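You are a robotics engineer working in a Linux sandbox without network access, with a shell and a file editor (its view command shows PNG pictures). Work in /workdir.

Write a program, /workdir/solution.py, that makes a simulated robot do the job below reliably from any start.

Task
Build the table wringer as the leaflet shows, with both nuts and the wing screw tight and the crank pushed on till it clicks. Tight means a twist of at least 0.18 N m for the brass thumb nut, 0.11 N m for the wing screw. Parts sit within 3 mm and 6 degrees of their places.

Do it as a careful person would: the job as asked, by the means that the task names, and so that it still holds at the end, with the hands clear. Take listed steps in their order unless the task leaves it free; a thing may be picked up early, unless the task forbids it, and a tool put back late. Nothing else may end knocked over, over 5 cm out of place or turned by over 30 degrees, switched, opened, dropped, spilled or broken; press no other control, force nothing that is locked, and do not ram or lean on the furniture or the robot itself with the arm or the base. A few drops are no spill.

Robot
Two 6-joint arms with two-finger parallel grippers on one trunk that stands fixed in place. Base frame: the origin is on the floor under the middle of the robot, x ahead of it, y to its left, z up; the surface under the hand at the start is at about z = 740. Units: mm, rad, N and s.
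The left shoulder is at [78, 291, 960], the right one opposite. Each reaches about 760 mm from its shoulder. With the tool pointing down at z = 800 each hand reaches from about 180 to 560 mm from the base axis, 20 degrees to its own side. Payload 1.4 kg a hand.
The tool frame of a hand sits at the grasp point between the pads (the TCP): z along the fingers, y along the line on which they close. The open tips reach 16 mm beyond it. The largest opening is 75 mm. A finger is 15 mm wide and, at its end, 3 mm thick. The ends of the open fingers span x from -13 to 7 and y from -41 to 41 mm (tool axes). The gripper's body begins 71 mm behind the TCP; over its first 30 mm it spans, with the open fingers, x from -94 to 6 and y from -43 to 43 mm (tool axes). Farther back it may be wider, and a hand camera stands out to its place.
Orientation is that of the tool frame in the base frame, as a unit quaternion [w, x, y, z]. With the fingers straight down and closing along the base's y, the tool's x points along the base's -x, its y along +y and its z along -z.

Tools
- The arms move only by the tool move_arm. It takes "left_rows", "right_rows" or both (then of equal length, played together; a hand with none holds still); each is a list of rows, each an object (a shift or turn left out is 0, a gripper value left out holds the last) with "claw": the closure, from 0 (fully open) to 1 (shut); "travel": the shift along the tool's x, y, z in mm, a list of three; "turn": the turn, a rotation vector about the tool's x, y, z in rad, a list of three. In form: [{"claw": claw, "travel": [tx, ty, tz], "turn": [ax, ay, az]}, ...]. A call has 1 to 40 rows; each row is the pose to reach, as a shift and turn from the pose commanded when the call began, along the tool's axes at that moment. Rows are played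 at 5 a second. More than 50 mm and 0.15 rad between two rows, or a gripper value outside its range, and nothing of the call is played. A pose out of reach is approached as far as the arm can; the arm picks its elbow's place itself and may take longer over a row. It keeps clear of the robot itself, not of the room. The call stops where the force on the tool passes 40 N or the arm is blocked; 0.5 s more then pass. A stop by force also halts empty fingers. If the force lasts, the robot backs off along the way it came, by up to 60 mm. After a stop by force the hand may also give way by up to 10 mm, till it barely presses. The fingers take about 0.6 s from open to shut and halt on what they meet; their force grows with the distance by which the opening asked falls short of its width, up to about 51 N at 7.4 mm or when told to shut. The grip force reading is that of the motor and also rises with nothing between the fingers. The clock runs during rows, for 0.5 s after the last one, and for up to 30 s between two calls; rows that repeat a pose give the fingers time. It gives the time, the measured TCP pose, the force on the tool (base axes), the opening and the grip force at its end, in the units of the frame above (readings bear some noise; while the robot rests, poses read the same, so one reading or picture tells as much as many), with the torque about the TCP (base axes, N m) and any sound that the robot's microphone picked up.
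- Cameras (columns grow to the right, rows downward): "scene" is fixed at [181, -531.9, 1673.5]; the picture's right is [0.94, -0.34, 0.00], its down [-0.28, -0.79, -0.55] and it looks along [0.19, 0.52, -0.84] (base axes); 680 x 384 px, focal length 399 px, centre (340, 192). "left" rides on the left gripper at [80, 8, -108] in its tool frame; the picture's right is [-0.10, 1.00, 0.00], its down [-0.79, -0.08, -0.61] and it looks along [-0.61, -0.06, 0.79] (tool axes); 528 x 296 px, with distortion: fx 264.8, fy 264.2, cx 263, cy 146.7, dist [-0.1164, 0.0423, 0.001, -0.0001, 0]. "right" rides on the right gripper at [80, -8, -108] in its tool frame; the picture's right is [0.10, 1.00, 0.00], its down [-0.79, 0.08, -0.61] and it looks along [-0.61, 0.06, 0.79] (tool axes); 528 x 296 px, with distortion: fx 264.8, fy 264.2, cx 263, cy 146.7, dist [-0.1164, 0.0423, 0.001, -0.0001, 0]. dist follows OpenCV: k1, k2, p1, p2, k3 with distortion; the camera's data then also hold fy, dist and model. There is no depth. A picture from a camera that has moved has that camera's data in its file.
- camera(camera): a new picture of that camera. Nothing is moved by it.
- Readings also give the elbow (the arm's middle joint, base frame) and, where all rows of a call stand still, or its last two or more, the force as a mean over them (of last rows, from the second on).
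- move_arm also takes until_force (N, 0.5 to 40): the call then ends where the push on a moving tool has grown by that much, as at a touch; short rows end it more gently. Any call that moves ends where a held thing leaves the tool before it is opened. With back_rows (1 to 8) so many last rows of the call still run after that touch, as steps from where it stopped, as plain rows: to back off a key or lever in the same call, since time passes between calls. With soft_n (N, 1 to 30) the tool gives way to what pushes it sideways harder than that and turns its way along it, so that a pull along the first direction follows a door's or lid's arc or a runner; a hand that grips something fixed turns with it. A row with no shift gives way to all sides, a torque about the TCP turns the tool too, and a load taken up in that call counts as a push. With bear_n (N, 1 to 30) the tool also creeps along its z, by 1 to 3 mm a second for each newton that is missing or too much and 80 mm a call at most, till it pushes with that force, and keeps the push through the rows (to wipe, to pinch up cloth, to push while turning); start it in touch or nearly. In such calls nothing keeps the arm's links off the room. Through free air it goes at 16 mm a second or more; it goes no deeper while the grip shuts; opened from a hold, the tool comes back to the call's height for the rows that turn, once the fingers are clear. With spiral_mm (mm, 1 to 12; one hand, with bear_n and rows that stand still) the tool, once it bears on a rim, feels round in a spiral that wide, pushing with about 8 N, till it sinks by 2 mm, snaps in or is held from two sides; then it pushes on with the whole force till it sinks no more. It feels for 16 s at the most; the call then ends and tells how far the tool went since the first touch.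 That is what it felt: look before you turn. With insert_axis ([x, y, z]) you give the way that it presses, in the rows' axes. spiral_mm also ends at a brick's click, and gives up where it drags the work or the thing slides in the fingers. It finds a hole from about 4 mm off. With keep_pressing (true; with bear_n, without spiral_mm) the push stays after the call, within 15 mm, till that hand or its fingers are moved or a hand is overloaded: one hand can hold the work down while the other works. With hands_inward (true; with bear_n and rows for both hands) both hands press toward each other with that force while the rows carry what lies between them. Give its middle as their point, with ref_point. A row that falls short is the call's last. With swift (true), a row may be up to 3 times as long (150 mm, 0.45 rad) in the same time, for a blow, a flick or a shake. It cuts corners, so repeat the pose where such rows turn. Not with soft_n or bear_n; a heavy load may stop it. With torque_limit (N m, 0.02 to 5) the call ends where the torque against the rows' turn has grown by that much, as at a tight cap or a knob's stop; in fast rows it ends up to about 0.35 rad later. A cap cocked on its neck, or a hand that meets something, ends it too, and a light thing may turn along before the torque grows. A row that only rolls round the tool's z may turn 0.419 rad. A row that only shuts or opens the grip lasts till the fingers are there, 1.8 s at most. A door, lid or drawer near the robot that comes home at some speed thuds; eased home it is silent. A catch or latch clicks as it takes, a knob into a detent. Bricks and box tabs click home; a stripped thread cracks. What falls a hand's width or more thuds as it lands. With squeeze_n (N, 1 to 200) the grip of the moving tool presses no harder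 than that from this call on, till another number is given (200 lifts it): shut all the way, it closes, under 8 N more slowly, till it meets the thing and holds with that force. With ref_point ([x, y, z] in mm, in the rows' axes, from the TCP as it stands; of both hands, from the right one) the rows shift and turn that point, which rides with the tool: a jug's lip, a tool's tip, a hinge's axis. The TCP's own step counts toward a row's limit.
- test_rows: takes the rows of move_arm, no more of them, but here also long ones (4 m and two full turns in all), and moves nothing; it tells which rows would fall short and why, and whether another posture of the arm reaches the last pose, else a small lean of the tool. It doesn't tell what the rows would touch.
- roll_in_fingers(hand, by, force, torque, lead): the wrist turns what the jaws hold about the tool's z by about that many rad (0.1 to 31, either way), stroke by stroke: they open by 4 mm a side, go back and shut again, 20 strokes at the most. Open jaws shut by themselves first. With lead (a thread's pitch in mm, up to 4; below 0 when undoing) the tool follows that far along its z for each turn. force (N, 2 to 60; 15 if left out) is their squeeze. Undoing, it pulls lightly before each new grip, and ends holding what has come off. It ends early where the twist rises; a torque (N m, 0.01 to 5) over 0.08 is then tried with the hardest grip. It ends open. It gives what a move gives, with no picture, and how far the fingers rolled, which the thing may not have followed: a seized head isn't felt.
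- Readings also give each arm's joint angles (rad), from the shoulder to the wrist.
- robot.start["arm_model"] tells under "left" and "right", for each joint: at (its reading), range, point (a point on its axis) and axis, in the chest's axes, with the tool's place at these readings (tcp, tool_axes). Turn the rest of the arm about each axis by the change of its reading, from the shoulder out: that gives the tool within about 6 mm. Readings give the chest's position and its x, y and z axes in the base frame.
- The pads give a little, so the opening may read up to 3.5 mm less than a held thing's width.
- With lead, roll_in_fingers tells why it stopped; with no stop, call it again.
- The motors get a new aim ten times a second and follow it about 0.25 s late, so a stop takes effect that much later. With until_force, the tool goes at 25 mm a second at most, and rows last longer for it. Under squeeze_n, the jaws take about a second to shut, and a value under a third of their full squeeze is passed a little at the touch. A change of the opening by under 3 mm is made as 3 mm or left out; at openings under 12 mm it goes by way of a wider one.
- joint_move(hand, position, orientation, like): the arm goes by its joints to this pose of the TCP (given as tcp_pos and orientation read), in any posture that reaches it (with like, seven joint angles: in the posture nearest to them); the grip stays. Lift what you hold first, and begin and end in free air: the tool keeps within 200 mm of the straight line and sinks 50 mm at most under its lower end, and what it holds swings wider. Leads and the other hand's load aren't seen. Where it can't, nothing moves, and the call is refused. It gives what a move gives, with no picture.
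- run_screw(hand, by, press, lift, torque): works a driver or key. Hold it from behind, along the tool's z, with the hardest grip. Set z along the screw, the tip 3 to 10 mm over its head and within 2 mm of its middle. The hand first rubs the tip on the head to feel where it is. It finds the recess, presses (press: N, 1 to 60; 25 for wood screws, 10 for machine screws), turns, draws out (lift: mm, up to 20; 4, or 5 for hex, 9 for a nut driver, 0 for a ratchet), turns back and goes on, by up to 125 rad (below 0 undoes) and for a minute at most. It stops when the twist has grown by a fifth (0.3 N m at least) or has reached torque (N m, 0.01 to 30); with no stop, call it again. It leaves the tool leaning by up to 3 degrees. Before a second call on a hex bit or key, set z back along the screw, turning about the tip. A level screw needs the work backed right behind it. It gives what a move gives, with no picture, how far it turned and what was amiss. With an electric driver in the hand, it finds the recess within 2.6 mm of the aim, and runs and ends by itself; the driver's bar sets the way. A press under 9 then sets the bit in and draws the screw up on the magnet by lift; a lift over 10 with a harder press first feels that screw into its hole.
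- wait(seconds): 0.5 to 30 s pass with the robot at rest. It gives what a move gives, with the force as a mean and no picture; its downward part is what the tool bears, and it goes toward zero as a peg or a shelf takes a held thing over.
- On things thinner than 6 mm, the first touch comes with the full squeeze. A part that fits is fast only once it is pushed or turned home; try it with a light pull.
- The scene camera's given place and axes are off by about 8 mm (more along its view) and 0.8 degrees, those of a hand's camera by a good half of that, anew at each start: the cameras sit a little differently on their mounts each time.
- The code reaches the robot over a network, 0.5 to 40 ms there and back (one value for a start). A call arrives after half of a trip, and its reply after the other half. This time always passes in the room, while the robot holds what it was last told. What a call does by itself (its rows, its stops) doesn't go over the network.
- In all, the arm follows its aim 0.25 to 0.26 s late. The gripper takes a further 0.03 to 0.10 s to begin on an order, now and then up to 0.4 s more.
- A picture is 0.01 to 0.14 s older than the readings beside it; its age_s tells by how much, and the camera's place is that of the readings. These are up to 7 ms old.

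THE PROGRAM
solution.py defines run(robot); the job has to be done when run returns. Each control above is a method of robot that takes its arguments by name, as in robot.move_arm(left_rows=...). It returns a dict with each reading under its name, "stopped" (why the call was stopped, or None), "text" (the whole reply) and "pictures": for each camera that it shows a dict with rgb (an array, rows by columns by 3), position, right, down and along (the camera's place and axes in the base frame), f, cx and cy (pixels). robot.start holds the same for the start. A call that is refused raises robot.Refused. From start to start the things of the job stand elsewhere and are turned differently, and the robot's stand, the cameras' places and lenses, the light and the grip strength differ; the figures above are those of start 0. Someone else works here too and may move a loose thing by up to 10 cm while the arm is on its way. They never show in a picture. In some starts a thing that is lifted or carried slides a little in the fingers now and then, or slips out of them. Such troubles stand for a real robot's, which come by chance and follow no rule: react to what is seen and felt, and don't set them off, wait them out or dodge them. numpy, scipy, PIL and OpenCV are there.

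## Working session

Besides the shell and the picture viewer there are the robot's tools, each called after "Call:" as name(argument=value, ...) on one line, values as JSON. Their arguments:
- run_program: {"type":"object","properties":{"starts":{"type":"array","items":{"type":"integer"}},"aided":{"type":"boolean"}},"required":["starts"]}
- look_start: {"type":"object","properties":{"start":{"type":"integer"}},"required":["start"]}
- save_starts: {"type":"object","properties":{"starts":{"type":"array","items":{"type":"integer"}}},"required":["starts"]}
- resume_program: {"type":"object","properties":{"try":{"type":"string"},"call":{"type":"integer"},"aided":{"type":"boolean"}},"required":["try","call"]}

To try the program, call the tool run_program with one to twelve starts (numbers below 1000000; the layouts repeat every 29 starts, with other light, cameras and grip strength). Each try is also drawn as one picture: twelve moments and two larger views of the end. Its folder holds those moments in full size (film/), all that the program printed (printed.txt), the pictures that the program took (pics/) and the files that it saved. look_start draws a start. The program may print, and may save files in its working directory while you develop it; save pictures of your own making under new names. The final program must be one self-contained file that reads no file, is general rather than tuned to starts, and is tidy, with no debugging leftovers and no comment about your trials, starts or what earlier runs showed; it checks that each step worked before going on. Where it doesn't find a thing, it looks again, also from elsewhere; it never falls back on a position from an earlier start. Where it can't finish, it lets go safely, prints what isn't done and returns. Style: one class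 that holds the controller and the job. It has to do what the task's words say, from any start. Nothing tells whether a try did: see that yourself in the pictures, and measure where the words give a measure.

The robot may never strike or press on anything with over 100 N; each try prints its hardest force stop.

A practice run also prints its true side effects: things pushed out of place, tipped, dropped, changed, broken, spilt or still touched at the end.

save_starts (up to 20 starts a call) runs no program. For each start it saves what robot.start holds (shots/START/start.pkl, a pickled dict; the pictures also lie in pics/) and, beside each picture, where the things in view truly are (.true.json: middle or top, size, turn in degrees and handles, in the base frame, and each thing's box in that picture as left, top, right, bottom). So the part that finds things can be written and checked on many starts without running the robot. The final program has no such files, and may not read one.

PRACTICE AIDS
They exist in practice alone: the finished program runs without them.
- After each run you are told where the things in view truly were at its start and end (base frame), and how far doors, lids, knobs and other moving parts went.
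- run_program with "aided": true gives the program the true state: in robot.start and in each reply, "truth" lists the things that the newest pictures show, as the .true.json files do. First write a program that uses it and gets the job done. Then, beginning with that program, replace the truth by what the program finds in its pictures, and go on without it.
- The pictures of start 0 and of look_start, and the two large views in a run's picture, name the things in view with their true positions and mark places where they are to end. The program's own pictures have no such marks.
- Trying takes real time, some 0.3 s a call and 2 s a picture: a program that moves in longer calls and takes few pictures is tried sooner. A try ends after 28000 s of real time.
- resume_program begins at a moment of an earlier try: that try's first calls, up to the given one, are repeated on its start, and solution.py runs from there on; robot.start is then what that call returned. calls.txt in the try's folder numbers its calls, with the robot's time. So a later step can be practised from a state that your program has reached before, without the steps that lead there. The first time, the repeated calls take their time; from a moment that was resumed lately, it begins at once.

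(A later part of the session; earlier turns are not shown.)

```bash
cd /workdir; cat src/fz_grips.py src/l_hands.py
```

```text
# ---------------------------------------------------------------------------------------------
# How each part may be gripped, and where it belongs.

def grips(points, yaws, tilts, width, depths=(9,), best=10):
    """Tool poses in a part's axes that pinch it at a depth beyond the TCP; angles in degrees."""
    k, yaw, tilt, depth = grid(range(len(points)), yaws, tilts, depths)
    at = np.array(points, float)[k]
    poses = shift(at) @ spin("z", yaw * DEG) @ spin("y", -tilt * DEG) @ DOWN @ shift(0, 0, -depth)
    return Record(poses=poses, width=width, tilts=tilt, costs=(
        np.minimum(((tilt - best) / 45) ** 2, 4) + (at[:, 0] / 50) ** 2 + (depth - depths[0]) / 4))


def joined(*sets):
    return Record(width=sets[0].width, **{key: np.concatenate([vars(one)[key] for one in sets])
                                          for key in ("poses", "tilts", "costs")})


def clear_of_crank(choice, opening, back=0):
    """Those of some tool poses at which the fingers, drawn back along x, are clear of the crank."""
    balls = hand_balls("left", opening)
    centres = apply(shift(back, 0, 0) @ choice.poses, balls[:, :3])
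    gaps = distance(SHAPES["crank"], centres.reshape(-1, 3)).reshape(len(centres), -1) - balls[:, 3]
    return Record(**{key: value[gaps.min(1) > 2] if np.ndim(value) else value
                     for key, value in vars(choice).items()})


def two_sided(choice):
    """Grips from above, and their mirror images from below."""
    mirrored = np.diag([1, 1, -1, 1]) @ choice.poses @ np.diag([1, -1, 1, 1])
    return joined(choice, Record(**{**vars(choice), "poses": mirrored}))


def pushes():
    """Tool poses in the crank's axes that put the edge of the shut fingertips on the end of its hub."""
    side, slope, roll = grid(np.arange(-120, 121, 20), np.arange(15, 76, 10), np.arange(0, 360, 30))
    turns = spin("x", side * DEG) @ spin("z", -slope * DEG) @ spin("y", -90 * DEG) @ spin("z", roll * DEG)
    tips = (1, 0, 16) - np.clip(4 * turns[:, 0, :3], -1, 1) * (5.5, 2.8, 0)
    return clear_of_crank(Record(poses=shift(21.4, 0, 0) @ turns @ shift(-tips), costs=slope / 60), 0, 4)


PUSHES = pushes()
TILTS = (-30, -20, -10, 0, 10, 20, 30, 38, 45)
ROLLER_GRIPS = grips([(x, 0, 0) for x in (-55, -40, -20, 0, 20, 40, 55)], (0, 180), TILTS[1:], 44, (4, 9, 12))
GRIPS = {
    "pan": grips([(x, 48.6, 13) for x in (-43, -20, 0, 20, 43)], (0, 180), TILTS[1:], 2.7),
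    "bearing": grips([(0, 0, 15)], (90,), TILTS, 25.2, best=0),
    "wooden roller": ROLLER_GRIPS,
    "top roller": ROLLER_GRIPS,
    "block": grips([(0, 0, 21)], (90,), TILTS, 24.8),
    "spring": grips([(0, 0, 19)], (0,), TILTS, 12, (6,)),
    "beam": grips([(x, 0, 12) for x in (-20, 0, 20)], (0,), TILTS, 54, (7,)),
    "collar": grips([(0, 0, 10.5)], (0,), TILTS[1:], 19, (9.5,)),
    "nut": grips([(0, 0, 13)], (0,), TILTS[1:], 26.7, (7,)),
    "screw": grips([(0, 0, 51.5)], (90,), (-90, -70, -50, -42, 0, 42, 50, 70, 90), 49, (12,), best=0),
    "board": grips([(x, 0, 10.5) for x in (-30, -15, 0, 15, 30)], (0,), TILTS[1:], 50, (9.5,)),
    "guide": grips([(0, 0, 15)], (0,), TILTS, 20.2, (7,)),
    "crank": two_sided(clear_of_crank(grips([(15.4, y, 0) for y in range(21, 42, 4)], (90, -90),
                                            (-45, -38) + TILTS + (50,), 7.5, (9, 12)), 16)),
}


def righting(kind, heights, edge=0):
    """More grips, by which a small part that has toppled is turned up a quarter turn at a time."""
    tilts = np.outer(SIGNS, (38, 41, 90, 128, 131)).ravel()
    sets = [grips([(0, 0, z) for z in heights], (90,), tilts, 0, (12,))]
    if edge:
        sets.append(grips([(s * edge, 0, heights[1]) for s in SIGNS], (0,), tilts, 0, (12,)))
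    return joined(GRIPS[kind], *sets)


RIGHTING = {"bearing": righting("bearing", (7, 13), 10.8), "block": righting("block", (11, 18), 10.7),
            "guide": righting("guide", (11, 17)),
            "spring": grips([(0, 0, 3)], (0, 180), (-50, -40) + TILTS + (52, 60), 2.5, (11,))}
# A spring on its side is pinched by the faces of its leaf, and put in with the hand lying flat.
RIGHTING["spring"].poses = shift(0, 0, 19.3) @ spin("x", 90 * DEG) @ RIGHTING["spring"].poses


def toppled(thing):
    return thing.kind in RIGHTING and thing.pose[2, 2] < 0.7


def grips_for(thing):
    return (RIGHTING if toppled(thing) else GRIPS)[thing.kind]


def tugs(points, opening, overs=(3, 6), corner=0, rolls=0):
    """Tool poses with the fingertips as low as some points, and reaching more or less far over them.

    On a square thing with corners this far out, they bite before they reach its middle. A hand that
    is rolled lifts its camera off the table, so that it can lie flatter and reach farther."""
    k, yaw, tilt, over = grid(range(len(points)), range(0, 360, 10),
                              (-30, -20, -10, 0, 15, 30, 40, 45, 49, 52, 54, 56, 58, 60, 63), overs)
    roll = np.broadcast_to(rolls, len(points))[k]
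    tilted = spin("y", -tilt * DEG) @ DOWN @ spin("z", roll * DEG)
    tips = apply(tilted, np.concatenate([finger_cuts(opening, side)[0] for side in SIGNS]))
    poses = (shift(np.array(points)[k]) @ spin("z", yaw * DEG)
             @ shift(over - apply(tilted, finger_cuts(0, 1)[0])[..., 0].max(1), 0, -tips[..., 2].min(1)) @ tilted)
    bite = over + corner * np.sin(abs(45 - yaw % 90) * DEG)
    costs = ((tilt - 10) / 45) ** 2 + 9 * np.maximum(1 - bite / 9, 0) ** 2 + abs(over - 6) / 15 + abs(roll) / 12
    return Record(poses=poses[bite >= 3], costs=costs[bite >= 3], width=opening, manner="pinch")


def pinches(heights, opening, corner=0, rolls=0):
    return [tugs([(0, 0, z) for z in heights], opening, np.arange(-9, 10, 2), corner, rolls)]


def presses(points, opening, toll, manner="press"):
    """Fingertips on top of a flat thing, to draw it along."""
    top = tugs(points, opening, (6,))
    return [Record(poses=top.poses, costs=top.costs + toll, width=opening, manner=manner)]


def shoves(kind):
    """For each side of a flat thing, fingertips beside it to push it."""
    model, sorts = SHAPES[kind], []
    for way in np.array([(0, 1, 0), (0, -1, 0), (1, 0, 0), (-1, 0, 0)]):
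        side = tugs([(0, 0, 3) - way * (model.high + mm) for mm in (12, 19, 28)], 24, (6,))
        square = abs(side.poses[:, :3, 1] @ way) < 0.4
        costs = side.costs + distance(model, apply(side.poses, (0, 0, 16))) / 15 + 2 * abs(way[0])
        sorts.append(Record(poses=side.poses[square], costs=costs[square], width=24, manner="shove", way=way))
    return sorts


# Rough holds on things as they lie, for those that are out of the reach of all proper grips.
TUGS = {
    "pan": [tugs([(x, y, 6) for s in SIGNS for x, y in ((87.5 * s, 0), (0, 48.6 * s))], 30)],
    "bearing": pinches((3, 6), 50, 18), "block": pinches((8, 13, 16, 2.5, 2.5), 46, 18, (0, 0, 0, 28, -28)),
    "nut": pinches((3, 6), 45), "collar": pinches((2.5,), 38), "guide": pinches((5, 10), 40),
    "spring": [tugs([(x, 0, 3) for x in (-45, 0, 45)], 34)],
    "screw": [tugs([(0, 10, 2.5), (0, -8, 2.5)], 74)],
    "crank": [tugs([(10, 0, 3), (15, 30, 3), (45, 60, 3)], 48)],
    "beam": (shoves("beam") + presses([(0, 0, 23)], 38, 2, "press and pinch")
             + presses([(x, y, 23) for x in (-70, -30, 30, 70) for y in (-12, 0, 12)], 24, 10)),
    "board": shoves("board") + presses([(x, y, 19) for x in range(-40, 41, 20) for y in (-12, 0, 12)], 24, 8),
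}
# What a grip costs that is only a last resort.
POOR = 10
# How far a long thing may have swung round between the fingertips.
PIVOTS = about((0, 0, 8), spin("y", np.arange(-90, 91, 30) * DEG))

# The motions that leave a part as it was.
HALF_TURNS, ANY_TURN = spin("z", np.array([0, np.pi])), spin("z", np.arange(24) * 15 * DEG)
ROLLS = spin("x", np.array([0, -9, 9, -17, 17, -20, 20, -24, 24, -31, 31]) * DEG)
ALIKE = {"wooden roller": ROLLS, "top roller": ROLLS, "crank": np.eye(4)[None],
         "collar": ANY_TURN, "nut": ANY_TURN, "guide": ANY_TURN}


def seat(kind, x, y, z, touches, free, drops=(0,), slants=(0,), rest=0, bias=0, axis=(0, 0, 1)):
    """A part's place in the frame. It may catch at the heights `touches`, is clear of all at the
    height `free`, and may be let go `drops` above its place, `bias` along x from it and rolled
    about x by `slants` (degrees); a thread holds it up by `rest`."""
    level = np.dot((x, y, z), axis)
    return Record(kind=kind, pose=shift(x, y, z) @ spin("x", -90 * DEG * axis[0]), drops=drops,
                  slants=np.multiply(slants, DEG), touches=np.subtract(touches, level), free=free - level,
                  rest=rest, bias=np.array([bias, 0, 0]), axis=np.array(axis, float))


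# The hand has no room right above a board's place, so a board is slanted outward, set on the tips
# of its pins and left to slide down them.
STEPS = [
    [seat("pan", 0, 0, 14, (176, 118, 88, 37), 234, (0, 8, 16, 25))],
    [seat("bearing", 100 * s, 0, 58, (176,), 228, (20, 30, 40, 50, 60, 70), bias=s) for s in SIGNS],
    [seat("wooden roller", 0, 0, 80, (182, 101), 234, (0, 8))],
    [seat("top roller", 0, 0, 124, (182,), 234)],
    [seat("block", 100 * s, 0, 123.5, (176, 168), 228, (12, 18, 26), bias=s) for s in SIGNS],
    [seat("spring", 0, 0, 145, (176,), 224)],
    [seat("beam", 0, 0, 176, (219,), 234)],
    [seat("collar", *stud, 192, (219,), 234) for stud in STUDS],
    [seat("nut", *stud, 204, (219,), 234, rest=8) for stud in STUDS],
    [seat("screw", 0, 0, 167, (196.1,), 211, rest=9)],
    [seat("board", 0, s * PIN_Y, 88, (tip,), tip + 18, (tip - 96,), (-19 * s, -22 * s))
     for s, tip in zip(SIGNS, (98.7, 117.7))],
    [seat("guide", PIN_X * s, -PIN_Y, 100, (118,), 133) for s in SIGNS],
    [seat("crank", 118.5, 0, 80, (138,), 160, axis=(1, 0, 0))],
]
# Shifts along the camera's line of sight, for further tries at a part that catches.
ASIDES = (0, 0, 2.5, -2.5)
# How the parts may be turned in their seats; the crank hangs askew till it is pushed home.
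WOBBLES = {"screw": spin("z", np.arange(-45, 45, 5) * DEG),
           "spring": twist(np.outer(np.arange(-2, 3), (4.5, 0, 0, 0, 0, 0))
                           + np.outer((-1, -1, 0, 1, 1), (0, 0, 0, 0, 1.4 * DEG, 0))),
           "crank": twist(np.outer(np.arange(-8, 9, 4).repeat(3), (0, 0, 0, DEG, 0, 0))
                          + np.outer((0, 5, 9) * 5, (0, 0, 0, 0, 0, DEG)))}
# How far off their seats the parts may lie that nothing centres.
LOOSE = {"pan": 2.4, "spring": 2.7}
# Where a threaded part is pinched to be turned, the least width that it has there, the angle after
# which it looks the same to the fingers, and the twist (N m) to which it is brought.
PITCH = 1.25
THREADS = {"nut": Record(height=13, depth=7, opening=42, least=21, sector=5 * DEG, twist=0.3),
           "screw": Record(height=51.5, depth=7, opening=64, least=10, sector=90 * DEG, twist=0.25)}

# The frame is too heavy to be carried or dragged, but one end of it can be lifted and swung round.
# From these stations (x, yaw and a range of y) the arms reach all of its seats.
STATIONS = np.array([flat(x, y, yaw * DEG) for x, yaws, first, last in (
    (350, (35, 215), -140, 10), (350, (46, 226), -140, 120), (350, (55, 235), -180, 220),
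    (364, (28,), -130, 240), (378, (34, 214), -130, 10), (378, (45, 225), -180, 240),
    (378, (55, 64, 235, 244), -180, 70), (406, (35, 215), 30, 240), (406, (46, 226), -180, 10),
    (406, (57, 237), -180, 70), (436, (50, 230), -200, -150), (436, (35, 215), 130, 240))
    for yaw in yaws for y in range(first, last + 1, 25)])
CHEEKS = np.array([(100.0, 0, 0), (-100.0, 0, 0)])
CHEEK_GRIPS = (grips([(100, 17 * s, 160) for s in SIGNS], (90, -90), (0, 20, 35), 15),
               grips([(100, 0, 160)], (0, 180), (0, 20, 35), 53.2))
HEAVE = 30
FOOTPRINT, WORK_ZONE = (-124.6, 115, 69.3), (-155, 205, 100)
LANDMARKS = skin("frame", 14)[::4]
FIXTURES = ("leaflet", "cradle", "holder")


def apart(poses, others):
    """For two stacks of the frame's poses, how far its two cheeks have to go from one to the other."""
    a, b = ((apply(T, CHEEKS) @ (1, 1j, 0)).astype("c8") for T in (poses, others))
    return abs(a[:, None, 0] - b[:, 0]) + abs(a[:, None, 1] - b[:, 1])


def swinging(end, angle, shares):
    """The frame's motion while one end swings; it turns on the leading corner of the other."""
    x, y = np.where(end > 0, FOOTPRINT[0], FOOTPRINT[1]), 55 * end * np.sign(angle)
    return about(np.stack([x, y, 0 * x], -1), spin("z", angle * shares))


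def thing_at(kind, pose):
    return Record(kind=kind, model=SHAPES[kind], pose=pose, hand=None, seat=None, sits=False,
                  lost=False, unsure=False, askew=False, begun=False, laid=False, snags=0)


# The things to be found, the larger ones first, and the first views of each hand.
GROUPS = [{"beam": 1, "pan": 1, "wooden roller": 1, "spring": 1}, {"top roller": 1},
          {"board": 2, "crank": 1},
          {"holder": 1, "screw": 1, "block": 2, "bearing": 2, "nut": 2, "guide": 2, "collar": 2}]
VIEWS = [(240, 480, 1020, 20, 3), (330, 480, 1060, 15, 15), (330, 400, 1025, 85, 0),
         (330, 200, 1025, 60, 0), (330, 120, 1060, -15, 15), (240, 130, 1020, -20, 3),
         (330, 330, 1025, -80, 0), (300, 520, 1020, -60, 0)]


CELLS = np.stack(grid(np.arange(170, 730, 20), np.arange(-720, 721, 20), TABLE + 8), 1)
    # -- picking up and putting down ------------------------------------------------------------

    def approach(self, hand, target, tolerance=1.2, tries=3, step=4.0):
        """Goes slowly to a pose, and makes up for what the readings say is missing."""
        if not self.move(hand, [self.backed(target, 16), target], (12, step), hold=1, until_force=26):
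            self.mishaps[hand].append(target)
            raise self.halted(hand)
        for _ in range(tries):
            miss = target[:3, 3] - self.tool(hand)[:3, 3]
            if norm(miss) < tolerance:
                break
            self.play(hand, [shift(0.6 * miss * min(1, 4 / norm(miss))) @ self.order[hand]], hold=1)
        if norm((target - self.tool(hand))[:3, 3]) > 10:
            self.mishaps[hand].append(target)
            self.move(hand, self.backed(self.tool(hand), 20), 8)
            raise Setback(f"the {hand} hand does not get to where it was sent")

    def grasp(self, thing, leg):
        """Shuts the fingers on a thing; gives the pose at which they were sent to it."""
        hand, width = leg.hand, grips_for(thing).width
        turn = inv(leg.start.pose) @ leg.start.poses[leg.first]

        def target():
            return thing.pose @ turn @ leg.grip

        openings = np.minimum(width + np.array([24, 17, 10, 7]), OPEN)
        room = [self.clearance(hand, np.array([target(), self.backed(target(), 20)]), w, [thing]).min()
                for w in openings]
        opening = openings[np.argmax(np.minimum(room, 5))]
        self.travel(hand, self.backed(target(), 40), opening)
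        self.find_again(thing, hand)
        self.approach(hand, target(), 1.8, 2)
        self.set_fingers(hand, 0)
        if not max(width - 4.5, 0.6) < self.width(hand) < width + 2.5 + toppled(thing):
            self.set_fingers(hand, opening)
            self.move(hand, self.backed(target(), 40), 10)
            self.doubt(thing, 12, 0.15)
            self.mishaps[hand].append(target())
            raise Setback(f"the grip on the {thing.kind} missed")
        held = inv(self.tool(hand)) @ thing.pose @ turn
        slip = untwist(held @ leg.grip) * (1, 0, 1, 0, 1, 0)
        thing.held = thing.gripped = twist(slip) @ inv(leg.grip)
        if not thing.seat:
            thing.home = self.resting(thing, thing.pose)
        thing.hand, thing.seat, thing.askew, thing.grip, self.load[hand] = hand, None, False, leg.grip, thing
        return target()

    def pick(self, thing, leg):
        hand, tool = leg.hand, self.grasp(thing, leg)
        self.move(hand, shift(leg.start.way[1:]) @ tool, [8] + [20] * (len(leg.start.way) - 2))
        fit = self.check_load(hand, self.look(hand))
        if fit.share < 0.4 and fit.count > 40 and thing.model.radius > 70:
            self.move(hand, self.raised(hand, self.tool(hand), 25), 8)
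            if self.check_load(hand, self.look(hand)).share < 0.4:
                thing.askew = True
                raise Setback(f"the {thing.kind} can't be made out in the fingers")

    def press(self, hand):
        """Bears down with the fingertips; gives how far it had to aim below them."""
        before = self.reply[hand + "_force"][2]
        for mm in range(6, 25, 3):
            self.play(hand, [shift(0, 0, -3 if mm > 6 else -6) @ self.order[hand]], hold=1)
            if self.reply[hand + "_force"][2] > max(before, 0) + 7:
                break
        return mm

    def tug(self, thing, choices):
        """Brings a thing that has no proper grip to a better place, by a rough hold."""
        best = min(choices, key=lambda choice: choice.cost + min(self.cost_there(thing, choice.way), 8))
        hand, sort, grip = best.hand, best.sort, inv(thing.pose) @ best.tool
        self.travel(hand, self.backed(best.tool, 35), sort.width)
        self.find_again(thing, hand)
        tool = thing.pose @ grip
        self.approach(hand, tool, 1.8, 2)
        self.mishaps[hand].append(tool)
        path = np.array([best.up, best.way + best.up, best.way])
        if "press" in sort.manner:
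            tool = shift(0, 0, -self.press(hand)) @ tool
        if "pinch" in sort.manner:
            self.set_fingers(hand, 0, squeeze_n=20)
        if sort.manner != "pinch":
            path = path + np.outer((0, 9, 3), unit(best.way))
        if self.width(hand) > 0.6 or thing.kind in ("pan", "beam"):
            self.move(hand, shift(path) @ tool, (6, 8, 6))
            thing.pose = shift(best.way) @ thing.pose
        self.set_fingers(hand, sort.width, squeeze_n=200)
        self.move(hand, self.backed(self.tool(hand), np.array([[15], [70]])), (6, 15))
        thing.lost = True
        self.collect([self.look(hand)])
        self.recover()

    def find_again(self, thing, hand):
        """Measures the thing that a hand is about to take; failing that, from elsewhere."""
        self.settle(hand)
        self.loosen(thing, 1.5, 1.5 / thing.model.radius)
        corners = apply(thing.pose, thing.model.corners)
        fit = self.locate(self.look(hand), thing, 0.65, insist=True)
        if not fit.good:
            here, opening = self.truly(hand, self.order[hand]), self.opening[hand]
            pic = self.look_at(apply(thing.pose, thing.model.points), [hand])
            fit = self.locate(pic, thing, 0.65, insist=True)
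            if not fit.good and (thing.begun or thing.laid) and thing.model.radius > 60:
                fit.good = self.fit_askew(pic, thing)
            self.travel(hand, here, opening)
            self.settle(hand)
        if not fit.good:
            thing.lost = True
        if thing.lost or norm(apply(thing.pose, thing.model.corners) - corners).max() > 25:
            raise Setback(f"the {thing.kind} is not where it was")

    def check_load(self, hand, pic):
        """Finds how the thing sits in the fingers; tells whether it could be made out."""
        thing, back, others = self.load[hand], inv(self.mount[hand]), self.occluders(pic, self.load[hand])
        J = untwist(inv(thing.gripped) @ twist(1e-4 * np.eye(6)) @ thing.gripped).T / 1e-4
        spread = J @ np.diag(np.array([1.5, 0.3, 1.2, 0.012, 0.04, 0.012]) ** 2) @ J.T + thing.model.slack
        fit = fit_edges(pic, thing.model, back @ thing.gripped, spread, others, back @ thing.held,
                        (5, 3, 2.5))
        rad = 1.5 / np.clip(thing.model.radius, 40, 60)
        for poor, mm, turns in ((0.75, 1.5, rad * np.arange(-10, 11)), (0.65, 1.5, rad * np.arange(-20, 21, 2)),
                                (0.55, 3, np.arange(-1.2, 1.2, 0.015))):
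            if fit.share < poor:
                x, z, turn = grid(np.arange(-9, 9.1, mm), np.arange(-4.5, 15.1, mm), turns)
                slides = inv(thing.held) @ shift(x, 0, z) @ about((0, 0, 8), spin("y", turn)) @ thing.held
                other = seek(pic, thing.model, back @ thing.held, slides, spread, others)
                if other.share > max(fit.share + 0.15, 0.74) and (other.count > 35 or "roller" in thing.kind):
                    fit, thing.gripped = other, self.mount[hand] @ other.T
        if fit.share > 0.6:
            thing.held, thing.askew = self.mount[hand] @ fit.T, False
        return fit

    def let_go(self, hand, pose, slack, doubt=(2.0, 0.03)):
        """Opens the fingers and draws back; the thing is then expected at a pose."""
        thing = self.load[hand]
        self.set_fingers(hand, self.width(hand) + slack + 2)
        thing.pose, thing.hand, self.load[hand] = pose, None, None
        self.doubt(thing, *doubt)
        tool = self.truly(hand, self.order[hand])
        self.move(hand, [self.backed(tool, 14), self.backed(tool, 38)], [6, 15], hold=1)
        self.settle(hand)

    def set_down(self, thing, place, pose):
        """Lays a thing down level; one that has turned too far in the fingers, on its lowest edge."""
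        hand, hover = thing.hand, shift(place.way[-1]) @ pose @ thing.grip
        self.travel(hand, self.raised(hand, hover, 0.6 * thing.model.radius) if thing.askew else hover)
        self.settle(hand)
        self.check_load(hand, self.look(hand))
        target = pose @ inv(thing.held)
        if thing.askew or not self.feasible(hand, np.array([target, self.backed(target, 35)]), 0.01):
            target = pose @ thing.grip
            low = [apply(T, thing.model.corners)[:, 2].min() for T in (pose, target @ thing.held)]
            target = shift(0, 0, max(low[0] - low[1], 0)) @ target
        if self.move(hand, shift(0, 0, 12) @ target, 12, hold=0, until_force=26):
            self.move(hand, shift(0, 0, -1) @ target, 4, hold=1, until_force=26)
        if (self.tool(hand) - target)[2, 3] > 10 and not thing.askew:
            self.mishaps[hand].append(target)
            raise self.halted(hand)
        self.let_go(hand, place.pose, 10, (3, 0.05))
        thing.lost = not self.locate(self.look(hand), thing).good and thing.askew
        thing.askew, thing.laid = False, True

    def feasible(self, hand, tools, margin=0.04):
        """Whether a hand, as it is, can take all of some poses."""
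        return (self.reach(hand, tools).min() > margin
                and self.clearance(hand, tools, self.width(hand), alone=True).min() > 0)

    def put_back(self, thing):
        """Sets a thing down where it was taken from, or else on any place that the grip allows."""
        for place in [thing.home] + self.stopovers(thing):
            for pose in place.poses:
                if (self.feasible(thing.hand, shift(place.way) @ pose @ thing.grip)
                        and self.headroom(thing, pose[None])[0] > 1
                        and not self.shunned(thing.hand, pose @ thing.grip) > 2.5):
                    return self.set_down(thing, place, pose)
        raise Setback(f"there is no place to put down the {thing.kind}")
```

```bash
cd /workdir; cat src/n_job.py
```

```text
    # -- putting parts in -----------------------------------------------------------------------

    def bring(self, thing, goal):
        """Picks a thing up with a grip that suits its goal, if need be by way of other places."""
        for _ in range(8):
            cost = self.pick_cost(thing)
            choices = list(self.tug_choices(thing)) if cost > POOR else []
            if choices:
                self.tug(thing, choices)
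                continue
            if np.isinf(cost):
                thing.lost = not thing.seat
                raise Setback(f"the {thing.kind} is out of reach")
            leg = self.plan(thing, goal)[0]
            self.pick(thing, leg)
            if leg.end is goal:
                return leg
            self.set_down(thing, leg.end, leg.end.poses[leg.last])
        raise Setback(f"the {thing.kind} does not get nearer to its place")

    def seat_tool(self, leg, mm):
        """The tool's pose that holds a leg's part at a distance from its seat."""
        return (self.frame.pose @ shift(mm * leg.spot.axis + leg.aside) @ leg.spot.pose @ leg.turn
                @ inv(leg.thing.held))

    def offset(self, leg):
        """The way from the seat to the held part, in the frame's axes."""
        return (inv(self.frame.pose) @ self.tool(leg.hand) @ leg.thing.held - leg.spot.pose)[:3, 3]

    def level(self, leg):
        return self.offset(leg) @ leg.spot.axis

    def advance(self, leg, way, steer=False, step=4, **options):
        """Shifts a part along the frame's axes; the order keeps its lead on the lagging arm.

        Steering also makes up for what the part is off the line into its seat."""
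        hand, tool, held = leg.hand, self.tool(leg.hand), leg.thing.held
        motion = shift(self.frame.pose[:3, :3] @ way)
        if steer:
            part, goal = tool @ held, self.seat_tool(leg, self.level(leg)) @ held
            turn = spin("z", 0.6 * yaw_of(goal @ inv(part)) * (leg.thing.model.radius > 70))
            motion = motion @ shift(0.8 * (goal - part)[:3, 3]) @ about(part[:3, 3], turn)
        here, there = self.aim(hand, np.array([tool, motion @ tool]))
        order = there @ inv(here) @ self.order[hand]
        return self.play(hand, self.line(self.order[hand], [order], step), hold=1, **options)

    def creep(self, leg, axis, mm, steer_above=np.inf, free_above=np.inf):
        """Leads a part down an axis in small steps, to a level; tells whether it got there."""
        levels, step = [self.offset(leg) @ axis], 2.5 if axis[2] else 4.5
        while levels[-1] > mm + 1:
            self.advance(leg, -min(step, levels[-1] - mm + step - 2) * axis, levels[-1] > steer_above)
            levels.append(self.offset(leg) @ axis)
            push = self.reply[leg.hand + "_force"] @ self.frame.pose[:3, :3] @ axis
            patience = 6 if levels[-1] > free_above else 3
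            stuck = len(levels) >= patience and levels[-patience] - levels[-1] < 1.5
            if levels[-1] > mm + 1 and (push > 16 or stuck):
                return False
        return True

    def feel(self, leg, mm):
        """Feels round with a part that has caught; tells whether it then sank in below a level."""
        hand = leg.hand
        self.relax(hand)
        way = -leg.spot.axis @ self.frame.pose[:3, :3].T @ self.tool(hand)[:3, :3]
        self.play(hand, [self.order[hand]], hold=0, bear_n=7, spiral_mm=5, insert_axis=way.tolist())
        self.order[hand] = self.reading(hand)
        self.shake(hand, 0.4 * DEG)
        return self.level(leg) < mm and norm(np.cross(self.offset(leg), leg.spot.axis)) < 8

    def centre(self, leg):
        """Finds the middle of a roller's play between the cheeks by feel; its ends are out of sight."""
        along, ends = np.array([1.0, 0, 0]), []
        self.advance(leg, (leg.spot.touches[0] - 15 - self.level(leg)) * leg.spot.axis)
        for side, mm in ((1, 7), (-1, 19)):
            self.advance(leg, side * mm * along)
            self.creep(leg, -side * along, -18)
            ends.append(self.offset(leg)[0])
        tool, thing = self.tool(leg.hand), leg.thing
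        if ends[0] - ends[1] < 22:
            thing.held = thing.gripped = (inv(tool) @ shift(-np.mean(ends) * self.frame.pose[:3, 0])
                                          @ tool @ thing.held)
        self.advance(leg, 12 * along)

    def line_up(self, leg):
        """Looks at the part and the frame together."""
        pic = self.look(leg.hand)
        if not self.anchor(pic) and self.misplaced(pic):
            self.jolted.add(leg.hand)
            raise Setback("the frame is not where it was")
        fit = self.check_load(leg.hand, pic)
        if fit.share < 0.4 and fit.count > 40 and self.level(leg) > leg.spot.touches[0]:
            leg.thing.askew = True
            raise Setback(f"the {leg.thing.kind} can't be made out in the fingers")
        slid = untwist(leg.thing.held @ leg.thing.grip)
        if norm(slid[:3]) + 40 * norm(slid[3:]) > 6 and not self.feasible(
                leg.hand, np.array([self.seat_tool(leg, mm) for mm in (self.level(leg), leg.drop)]), 0.02):
            raise Setback(f"the {leg.thing.kind} has slid in the fingers")

    def lead_in(self, leg):
        """Leads a part past each point at which it may catch; tells whether it got to its seat."""
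        spot, end, seen = leg.spot, leg.drop or leg.spot.rest - 1, np.inf
        touches = [touch for touch in spot.touches if touch > end]
        deep = spot.rest + np.clip(min(spot.touches) - spot.rest - 5.5, 2, 4.5)
        deep = max(min(spot.touches) - 12, leg.drop + 4) if leg.drop else deep
        for touch in touches + [end]:
            last, mm = touch == end, max(touch - 6, end)
            if last:
                leg.aside = spot.bias
            way = self.level(leg) - touch - (5 if last else 9)
            count = int(np.ceil((way - 2) / 20))
            clear = all(self.advance(leg, -way / count * spot.axis, True, 6, until_force=22)
                        for _ in range(count))
            if clear and touch < seen - 40 and not last:
                seen = touch
                self.line_up(leg)
            limits = (-np.inf, np.inf) if last else (touch + 1, touch + 2)
            if not (clear and self.creep(leg, spot.axis, mm, *limits)):
                if self.level(leg) < deep:
                    break
                if not self.feel(leg, max(mm - 3, deep)):
                    return False
            if "roller" in spot.kind and touch == touches[0]:
                self.centre(leg)
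        if self.level(leg) < leg.drop - 5 and leg.drop:
            self.advance(leg, (leg.drop - self.level(leg)) * spot.axis, True)
        return True

    def on_pins(self, leg):
        """Looks whether both holes of a board have sunk below the tips of their pins."""
        self.shake(leg.hand, 0.4 * DEG)
        self.line_up(leg)
        board = inv(self.frame.pose @ leg.spot.pose) @ self.tool(leg.hand) @ leg.thing.held
        return apply(board, np.outer(SIGNS, (PIN_X, 0, 0)))[:, 2].max() < leg.spot.touches[0] - 2.5

    def insert(self, thing, leg, spot):
        """Brings a part into its seat, trying a little aside where it catches, and lets go of it."""
        leg.thing, leg.spot, leg.aside = thing, spot, np.zeros(3)
        release, turn = inv(leg.end.pose) @ (leg.end.poses[leg.last], leg.end.ends[leg.last])
        leg.turn, leg.drop = shift(-release[:3, 3]) @ release, round(norm(release[:3, 3]), 3)
        hovers = np.array([self.seat_tool(leg, spot.free + more) for more in (24, 12, 0)])
        self.travel(leg.hand, next((T for T in hovers if self.feasible(leg.hand, T[None], 0.06)), hovers[-1]))
        self.settle(leg.hand)
        try:
            self.line_up(leg)
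            self.advance(leg, np.zeros(3), True)
            sight = (self.tool(leg.hand) @ self.mount[leg.hand])[:3, 2] @ self.frame.pose[:3, :3]
            sight = (2.5, 0, 0) if "roller" in spot.kind else unit(sight * (1 - spot.axis))
            for _ in ASIDES:
                leg.aside = np.multiply(ASIDES[thing.snags % len(ASIDES)], sight)
                thing.snags += 1
                if self.lead_in(leg) and (spot.kind != "board" or self.on_pins(leg)):
                    if spot.kind == "crank":
                        self.relax(leg.hand)
                    pose = self.frame.pose @ shift(spot.rest * spot.axis + leg.aside) @ spot.pose @ (
                        np.eye(4) if spot.kind == "crank" else turn)
                    self.let_go(leg.hand, pose, leg.end.slack)
                    return self.attach(thing, spot, pose)
                if leg.hand in self.jolted:
                    break
                self.advance(leg, (spot.touches[0] + 14 - self.level(leg)) * spot.axis, step=6)
                self.settle(leg.hand)
                self.advance(leg, (spot.touches[0] + 12 - self.level(leg)) * spot.axis, True)
            raise Setback(f"the {thing.kind} does not go in")
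        except Setback:
            if thing.hand:
                self.mishaps[leg.hand].append(self.seat_tool(leg, leg.drop))
                self.advance(leg, (spot.free - self.level(leg)) * spot.axis, step=8)
            raise

    def gauge(self, pic, thing, heights):
        """Measures the way from a part's seat to the part, trying some heights.

        Gives that way, or None, and whether the part would have had to show in its seat."""
        anchored = self.anchor(pic)
        back, others = inv(self.eye(pic)), self.occluders(pic, thing)
        axis = self.frame.pose[:3, :3] @ thing.seat.axis
        turns = WOBBLES.get(thing.kind, np.eye(4)[None])
        *sideways, lengthwise, k = grid((-1.5, 0, 1.5), (-1.5, 0, 1.5), np.arange(-4, 4.1), range(len(turns)))
        motions = shift(*np.roll([*sideways, lengthwise], int(thing.seat.axis[0]), 0)) @ turns[k]
        spread = np.diag([1.0] * 3 + [(1 / thing.model.radius) ** 2] * 3) + thing.model.slack
        fits = []
        for height in heights:
            T = back @ shift((height - self.height(thing)) * axis) @ thing.pose
            fits.append(seek(pic, thing.model, T, motions, spread, others))
            if fits[-1].share > 0.8 and fits[-1].count > 35:
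                break
        merits = [(fit.share - 0.1 * (k > 0)) * (fit.count >= 12) for k, fit in enumerate(fits)]
        if max(merits) <= 0.6:
            return None, anchored and fits[0].count > 30
        pose = inv(back) @ fits[np.argmax(merits)].T
        offset = (inv(self.frame.pose) @ pose - thing.seat.pose)[:3, 3]
        way = (pose - thing.pose)[:3, 3]
        thing.pose = (shift(way if thing.kind in LOOSE else way @ axis * axis) @ thing.pose
                      @ spin("z", yaw_of(inv(thing.pose) @ pose) * (thing.kind == "screw")))
        return offset, True

    def inspect(self, thing, hand):
        """Tells whether a part sits in its place; a doubt is settled by views from elsewhere."""
        spot, votes, blanks = thing.seat, [], 0
        heights = np.r_[spot.rest, np.arange(spot.rest + 8, spot.touches[0] + 4, 8)]
        points = apply(thing.pose, thing.model.points)
        for view in range(thing.kind == "spring", 7):
            pic = self.look_at(points) if view else self.look(hand)
            offset, exposed = self.gauge(pic, thing, heights)
            if offset is not None:
                sits = offset @ spot.axis < spot.rest + 6 and norm(offset[:2]) < LOOSE.get(thing.kind, np.inf)
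                votes.append(1 if sits else -1)
            elif exposed:
                blanks += 1
                if blanks > 1 and not votes and self.find_beside(pic, thing):
                    return False
            if sum(votes) in (1, -2) or blanks == 4:
                break
        thing.lost = not votes
        return sum(votes) > 0

    def find_beside(self, pic, thing):
        """Looks whether a collar or guide stands beside its pin."""
        if thing.kind not in ("collar", "guide"):
            return False
        eye, (x, y) = self.eye(pic), grid(*[np.arange(-42, 42.1, 1.5)] * 2)
        fit = seek(pic, thing.model, inv(eye) @ self.frame.pose @ thing.seat.pose,
                   shift(x, y, 0)[np.hypot(x, y) > 11], np.diag([2, 2, 0.3, 1e-4, 1e-4, 1e-4]),
                   self.occluders(pic, thing))
        way = (eye @ fit.T - self.frame.pose @ thing.seat.pose)[:3, 3] * (1, 1, 0)
        found = fit.share > 0.8 and fit.count > 35 and norm(way) > 11
        if found:
            thing.pose = shift(way) @ self.frame.pose @ thing.seat.pose
        return found

    def make_room(self, block):
        """Shifts the top roller from under a block that rests on its end, then back to the middle."""
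        roller = self.all_of("top roller")[0]
        spot, place = roller.seat, self.rate(roller, self.resting(roller, roller.pose))
        for leg in self.chain(roller, [place, place])[1]:
            leg.thing, leg.spot, ends = roller, spot, []
            away = np.array([-np.sign(block.seat.pose[0, 3]), 0, 0])
            self.grasp(roller, leg)
            for axis in (-away, away):
                self.relax(leg.hand)
                self.creep(leg, axis, -18)
                ends.append(self.offset(leg) @ away)
            self.relax(leg.hand)
            self.creep(leg, -away, -np.mean(ends) - 1.5)
            self.relax(leg.hand)
            self.let_go(leg.hand, self.frame.pose @ spot.pose, 10)
            self.attach(roller, spot, roller.pose)
            block.sits = self.inspect(block, leg.hand)

    def turning(self, thing, spot):
        """The hand, the grip and the range of angles with which a nut or screw is best turned."""
        thread, choices = THREADS[thing.kind], []
        angles = np.arange(144) * 5 * DEG
        for hand, tilt in product(HANDS, (0, 10, 20, 30)):
            grip = grips([(0, 0, thread.height)], (0,), (tilt,), 0, (thread.depth,)).poses[0]
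            tools = self.frame.pose @ spot.pose @ spin("z", angles[:72]) @ grip
            good = self.reach(hand, np.stack([tools, shift(0, 0, spot.rest) @ tools])).min(0) > 0.07
            if good.any():
                good[good] = self.clearance(hand, tools[good], thread.opening, [thing], alone=True) > 4
                runs = np.flatnonzero(np.r_[True, ~np.tile(good, 2), True]) - 1
                k = np.diff(runs).argmax()
                low, high = angles[runs[k] + 1], angles[runs[k + 1] - 1]
                arc = min(high - low, np.pi)
                arc -= (arc + 1e-6) % thread.sector - 1e-6
                choices.append(Record(hand=hand, grip=grip, arc=arc, low=(low + high - arc) / 2,
                                      merit=arc / DEG - tilt))
        best = max(choices, key=lambda choice: choice.merit, default=None)
        return best if best and best.arc > 85 * DEG else None

    def tighten(self, thing, spot):
        """Turns a nut or screw down, stroke by stroke, till it resists with the twist asked for."""
        thread, way = THREADS[thing.kind], self.turning(thing, spot)
        if way is None:
            raise Setback(f"no hand can turn the {thing.kind}")
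        hand, middle, high = way.hand, way.low + way.arc / 2, way.low + way.arc + 0.05

        def tools(angles):
            at = shift(thing.pose[:3, 3]) @ spin("z", yaw_of(self.frame.pose) + angles)
            return at @ way.grip

        def arc(a, b, step):
            return self.aim(hand, tools(np.linspace(a, b, int(abs(b - a) / step) + 2)[1:]))

        self.travel(hand, self.raised(hand, tools(middle), 35), thread.opening)
        self.settle(hand)
        self.gauge(self.look(hand), thing, [self.height(thing)])
        self.approach(hand, tools(middle), 2, 1, 8)
        angle, friction, held, tight = middle, [], True, False
        for stroke in range(int((self.height(thing) + 6) / PITCH * 2 * np.pi / way.arc)):
            if stroke % 5 == 4:
                self.gauge(self.look(hand), thing, [self.height(thing)])
            start = high - (high - yaw_of(inv(self.frame.pose) @ thing.pose)) % thread.sector
            self.play(hand, arc(angle, start, 0.26), hold=1, swift=True)
            self.set_fingers(hand, 0, squeeze_n=30)
            angle, held = start, self.width(hand) > thread.least
            if held:
                step = 0.13 if self.height(thing) > 2 else 0.08
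                free = self.play(hand, arc(start, way.low, step), hold=0, torque_limit=0.15)
                angle = way.low if free else middle + wrap(yaw_of(self.tool(hand) @ inv(tools(middle))))
                friction += [self.reply[hand + "_torque"][2]] * free
                enough, twists = np.clip(np.median(friction + [0.1]), 0.05, 0.2) + thread.twist, [0]
                while not (tight or free) and angle > way.low - 0.1:
                    angle -= 0.05
                    self.move(hand, tools(angle), hold=1)
                    twists.append(self.reply[hand + "_torque"][2])
                    tight = min(twists[-2:]) >= enough
            self.set_fingers(hand, thread.opening, squeeze_n=200)
            sunk = min(PITCH * (start - angle) / 2 / np.pi, max(self.height(thing), 0))
            thing.pose = shift(0, 0, -sunk) @ thing.pose @ spin("z", angle - start)
            if tight or not held:
                break
        self.play(hand, arc(angle, middle, 0.11), hold=0)
        self.move(hand, self.raised(hand, tools(middle), 35), 8)
        if not held:
            thing.sits = self.inspect(thing, hand)
        if not tight:
            raise Setback(f"the {thing.kind} does not get tight")

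    def pushing(self, crank, spot):
        """The best way to push on the crank's hub, as a leg; None if there is none."""
        tools, axis = self.frame.pose @ spot.pose @ PUSHES.poses, self.frame.pose[:3, 0]
        ways, best = shift(np.outer((-2, 30, -45), axis))[:, None] @ tools, (np.inf, None)
        for hand in HANDS:
            margin = self.reach(hand, ways).min(0)
            costs = PUSHES.costs + 2 * np.maximum(1 - margin / 0.25, 0) ** 2 + softness(hand, tools, axis) / 2
            for k in np.argsort(np.where(margin > 0.04, costs, np.inf))[:min((margin > 0.04).sum(), 120)]:
                gap = self.clearance(hand, ways[:2, k], 0, [crank] + self.all_of("wooden roller"), alone=True)
                cost = costs[k] + 3 * max(1 - gap.min() / 15, 0) ** 2
                if gap.min() > 4 and cost < best[0]:
                    best = cost, Record(hand=hand, spot=spot, aside=np.zeros(3), turn=np.eye(4), cost=cost,
                                        thing=Record(held=inv(PUSHES.poses[k]), model=crank.model))
        return best[1]

    def click_home(self, crank, spot):
        """Pushes the crank, which hangs loosely on its shaft, along the shaft till it clicks."""
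        leg = self.pushing(crank, spot)
        if leg is None:
            raise Setback("no hand can push the crank home")
        self.travel(leg.hand, self.seat_tool(leg, 30), 0)
        self.settle(leg.hand)
        self.anchor(self.look(leg.hand))
        for _ in range(33):
            if (not self.advance(leg, -4 * spot.axis, True, 3) or self.clicked or self.level(leg) < -14
                    or self.reply[leg.hand + "_force"] @ self.frame.pose[:3, 0] > 33):
                break
        self.move(leg.hand, self.seat_tool(leg, 30), 8)
        crank.sits = self.inspect(crank, leg.hand)
        if not (crank.sits and self.clicked):
            raise Setback("the crank does not click home")

    def height(self, thing):
        """How far a part in the frame is known to be from its seat."""
        return apply(inv(self.frame.pose), thing.pose[:3, 3]) @ thing.seat.axis - (
            thing.seat.pose[:3, 3] @ thing.seat.axis)

    def install(self, spot):
        """Brings one part to its seat, and sees to it that it sits there."""
        if not any(t.seat for t in self.things) and apart(self.station[None], self.frame.pose[None]) > 40:
            self.place_frame()
        thing = next((thing for thing in self.things if thing.seat is spot), None)
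        if thing is None or not (thing.sits or np.isinf(self.pick_cost(thing))):
            thing = thing or min((t for t in self.all_of(spot.kind) if not t.seat),
                                 key=lambda t: (not (t.begun and self.handy(t)), self.pick_cost(t)))
            thing.begun = True
            leg, self.clicked = self.bring(thing, self.seating(spot, wary=True)), False
            self.insert(thing, leg, spot)
            thing.sits = spot.kind == "crank" or self.inspect(thing, leg.hand)
            if spot.kind == "block" and not (thing.sits or thing.lost) and self.height(thing) < 26:
                self.make_room(thing)
            if not thing.sits:
                raise Setback(f"the {thing.kind} does not sit in its place")
            if not spot.rest and spot.kind != "crank":
                thing.pose = shift(0, 0, -self.height(thing)) @ thing.pose
        if spot.kind in THREADS:
            self.tighten(thing, spot)
        elif spot.kind == "crank" and not self.clicked:
            self.click_home(thing, spot)

    def review(self, spot):
        """Looks whether a loose part still sits in its place, and puts it in anew if it does not."""
        for thing in self.things:
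            if thing.seat is spot and thing.sits:
                thing.sits = self.inspect(thing, "left")
        self.recover()
        self.install(spot)

    # -- the job --------------------------------------------------------------------------------

    def search(self):
        """Looks for the things that have fallen or were moved, beginning where they were last."""
        lost = np.array([thing.pose[:2, 3] for thing in self.things if thing.lost])
        if self.missing():
            away = norm(CELLS[:, None, :2] - lost).min(1) if len(lost) else abs(CELLS[:, 1]) / 8
            odds = np.exp(-(away / 110) ** 2) + 0.03 * np.exp(-(away / 350) ** 2) + 0.004
            self.comb(odds * (apply_planes(self.table, CELLS) < 0), [], 20)

    def uncover(self):
        """Moves away a long thing that was set down near a missing one; tells whether there was any."""
        pairs = [(norm((t.pose - other.pose)[:2, 3]) - t.model.radius, t, other)
                 for t, other in product(self.things, repeat=2)
                 if other.lost and t.laid and t.model.radius > 60 and not (t.seat or t.lost)]
        gap, thing, hidden = min(pairs, key=lambda pair: pair[0], default=(np.inf, None, None))
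        if gap < 110:
            (x, y, _), level = abs(thing.model.corners).max(0), flat(*thing.pose[:2, 3], yaw_of(thing.pose))
            place = self.parking(thing, shunned=[(level[None], (-x, x, y))])
            thing.laid = bool(place)
            if place:
                self.set_down(thing, place, place.poses[self.bring(thing, place).last])
                thing.laid, hidden.pose = False, level
        return gap < 110

    def check_round(self, point):
        """Looks whether the things round a place where a hand has knocked still lie as they did."""
        near = [t for t in self.things if t.kind in (*GRIPS, "holder") and not (t.seat or t.lost)
                and norm((apply(t.pose, t.model.middle) - point)[:2]) < 140 + t.model.radius / 2]
        misses = {id(thing): 0 for thing in near}
        for _ in range(3):
            if near:
                pic = self.look_at(np.concatenate([apply(t.pose, t.model.points[::8]) for t in near]))
                self.anchor(pic)
                fits = [self.locate(pic, thing, insist=True) for thing in near]
                for thing, fit in zip(near, fits):
                    misses[id(thing)] += fit.count > 30
                near = [thing for thing, fit in zip(near, fits) if not fit.good]
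        for thing in near:
            thing.lost = misses[id(thing)] > 1

    def recover(self):
        """Frees a hand that was stopped, puts back what a hand holds, and finds what is lost."""
        jolted, self.jolted = self.jolted, set()
        for hand in jolted:
            self.shaken = True
            self.knocks.append(self.tool(hand)[:3, 3])
            self.move(hand, self.raised(hand, self.tool(hand), 60), 8, until_force=18)
        for thing in filter(None, self.load.values()):
            self.put_back(thing)
        if self.shaken:
            self.refind_frame()
        while self.knocks:
            self.check_round(self.knocks.pop())
        self.search()
        for thing in self.things:
            if thing.lost and (thing.seat or thing.kind == "holder"):
                thing.lost = False
                thing.sits = bool(thing.seat) and self.inspect(thing, "left")
        if self.missing() and self.uncover():
            self.search()
        self.vain = self.vain + 1 if self.missing() else 0
        if self.vain:
            raise Setback("not found: " + ", ".join(self.missing()))
        self.tell_ends(*self.all_of("wooden roller"))

    def persist(self, action, *arguments, tries=10):
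        """Does a step; after a setback it puts things in order and begins the step anew."""
        for attempt in range(1, tries + 1):
            try:
                self.recover()
                return action(*arguments)
            except Setback as setback:
                print(f"Setback: {setback}.")
                if attempt == tries or self.vain == 5:
                    raise

    def release(self, hand):
        """Puts back what a hand holds; failing that, lowers it on to whatever is under it."""
        try:
            self.put_back(self.load[hand])
        except Setback:
            if self.load[hand]:
                self.move(hand, shift(0, 0, TABLE - self.tool(hand)[2, 3]) @ self.tool(hand), 5, until_force=15)
                self.let_go(hand, self.tool(hand) @ self.load[hand].held, 10)

    def withdraw(self):
        """Sets down what the hands hold, and takes them out of the way."""
        for hand in sorted(HANDS, key=lambda hand: not self.load[hand]):
            try:
                if self.load[hand]:
                    self.release(hand)
                self.go(hand, PARKED[hand])
            except Setback as setback:
                print(f"The {hand} hand stays where it is: {setback}.")

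    def work(self):
        """Does the job, or tells what is left of it."""
        spots = [spot for step in STEPS for spot in step]
        try:
            self.learn_cameras()
            self.survey()
            self.persist(self.place_frame)
            while spots:
                self.persist(self.install, spots[0])
                spots.pop(0)
            for spot in STEPS[-3][:1] + STEPS[-2]:
                self.persist(self.review, spot)
            unseen = [thing.kind for thing in self.things if thing.seat and not thing.sits]
            print("Not seen in place: " + ", ".join(unseen) + "." if unseen else "The wringer is built.")
        except Exception as trouble:
            print(f"Stopped, as {trouble}. Not done: " + ", ".join(spot.kind for spot in spots) + ".")
        self.withdraw()
```

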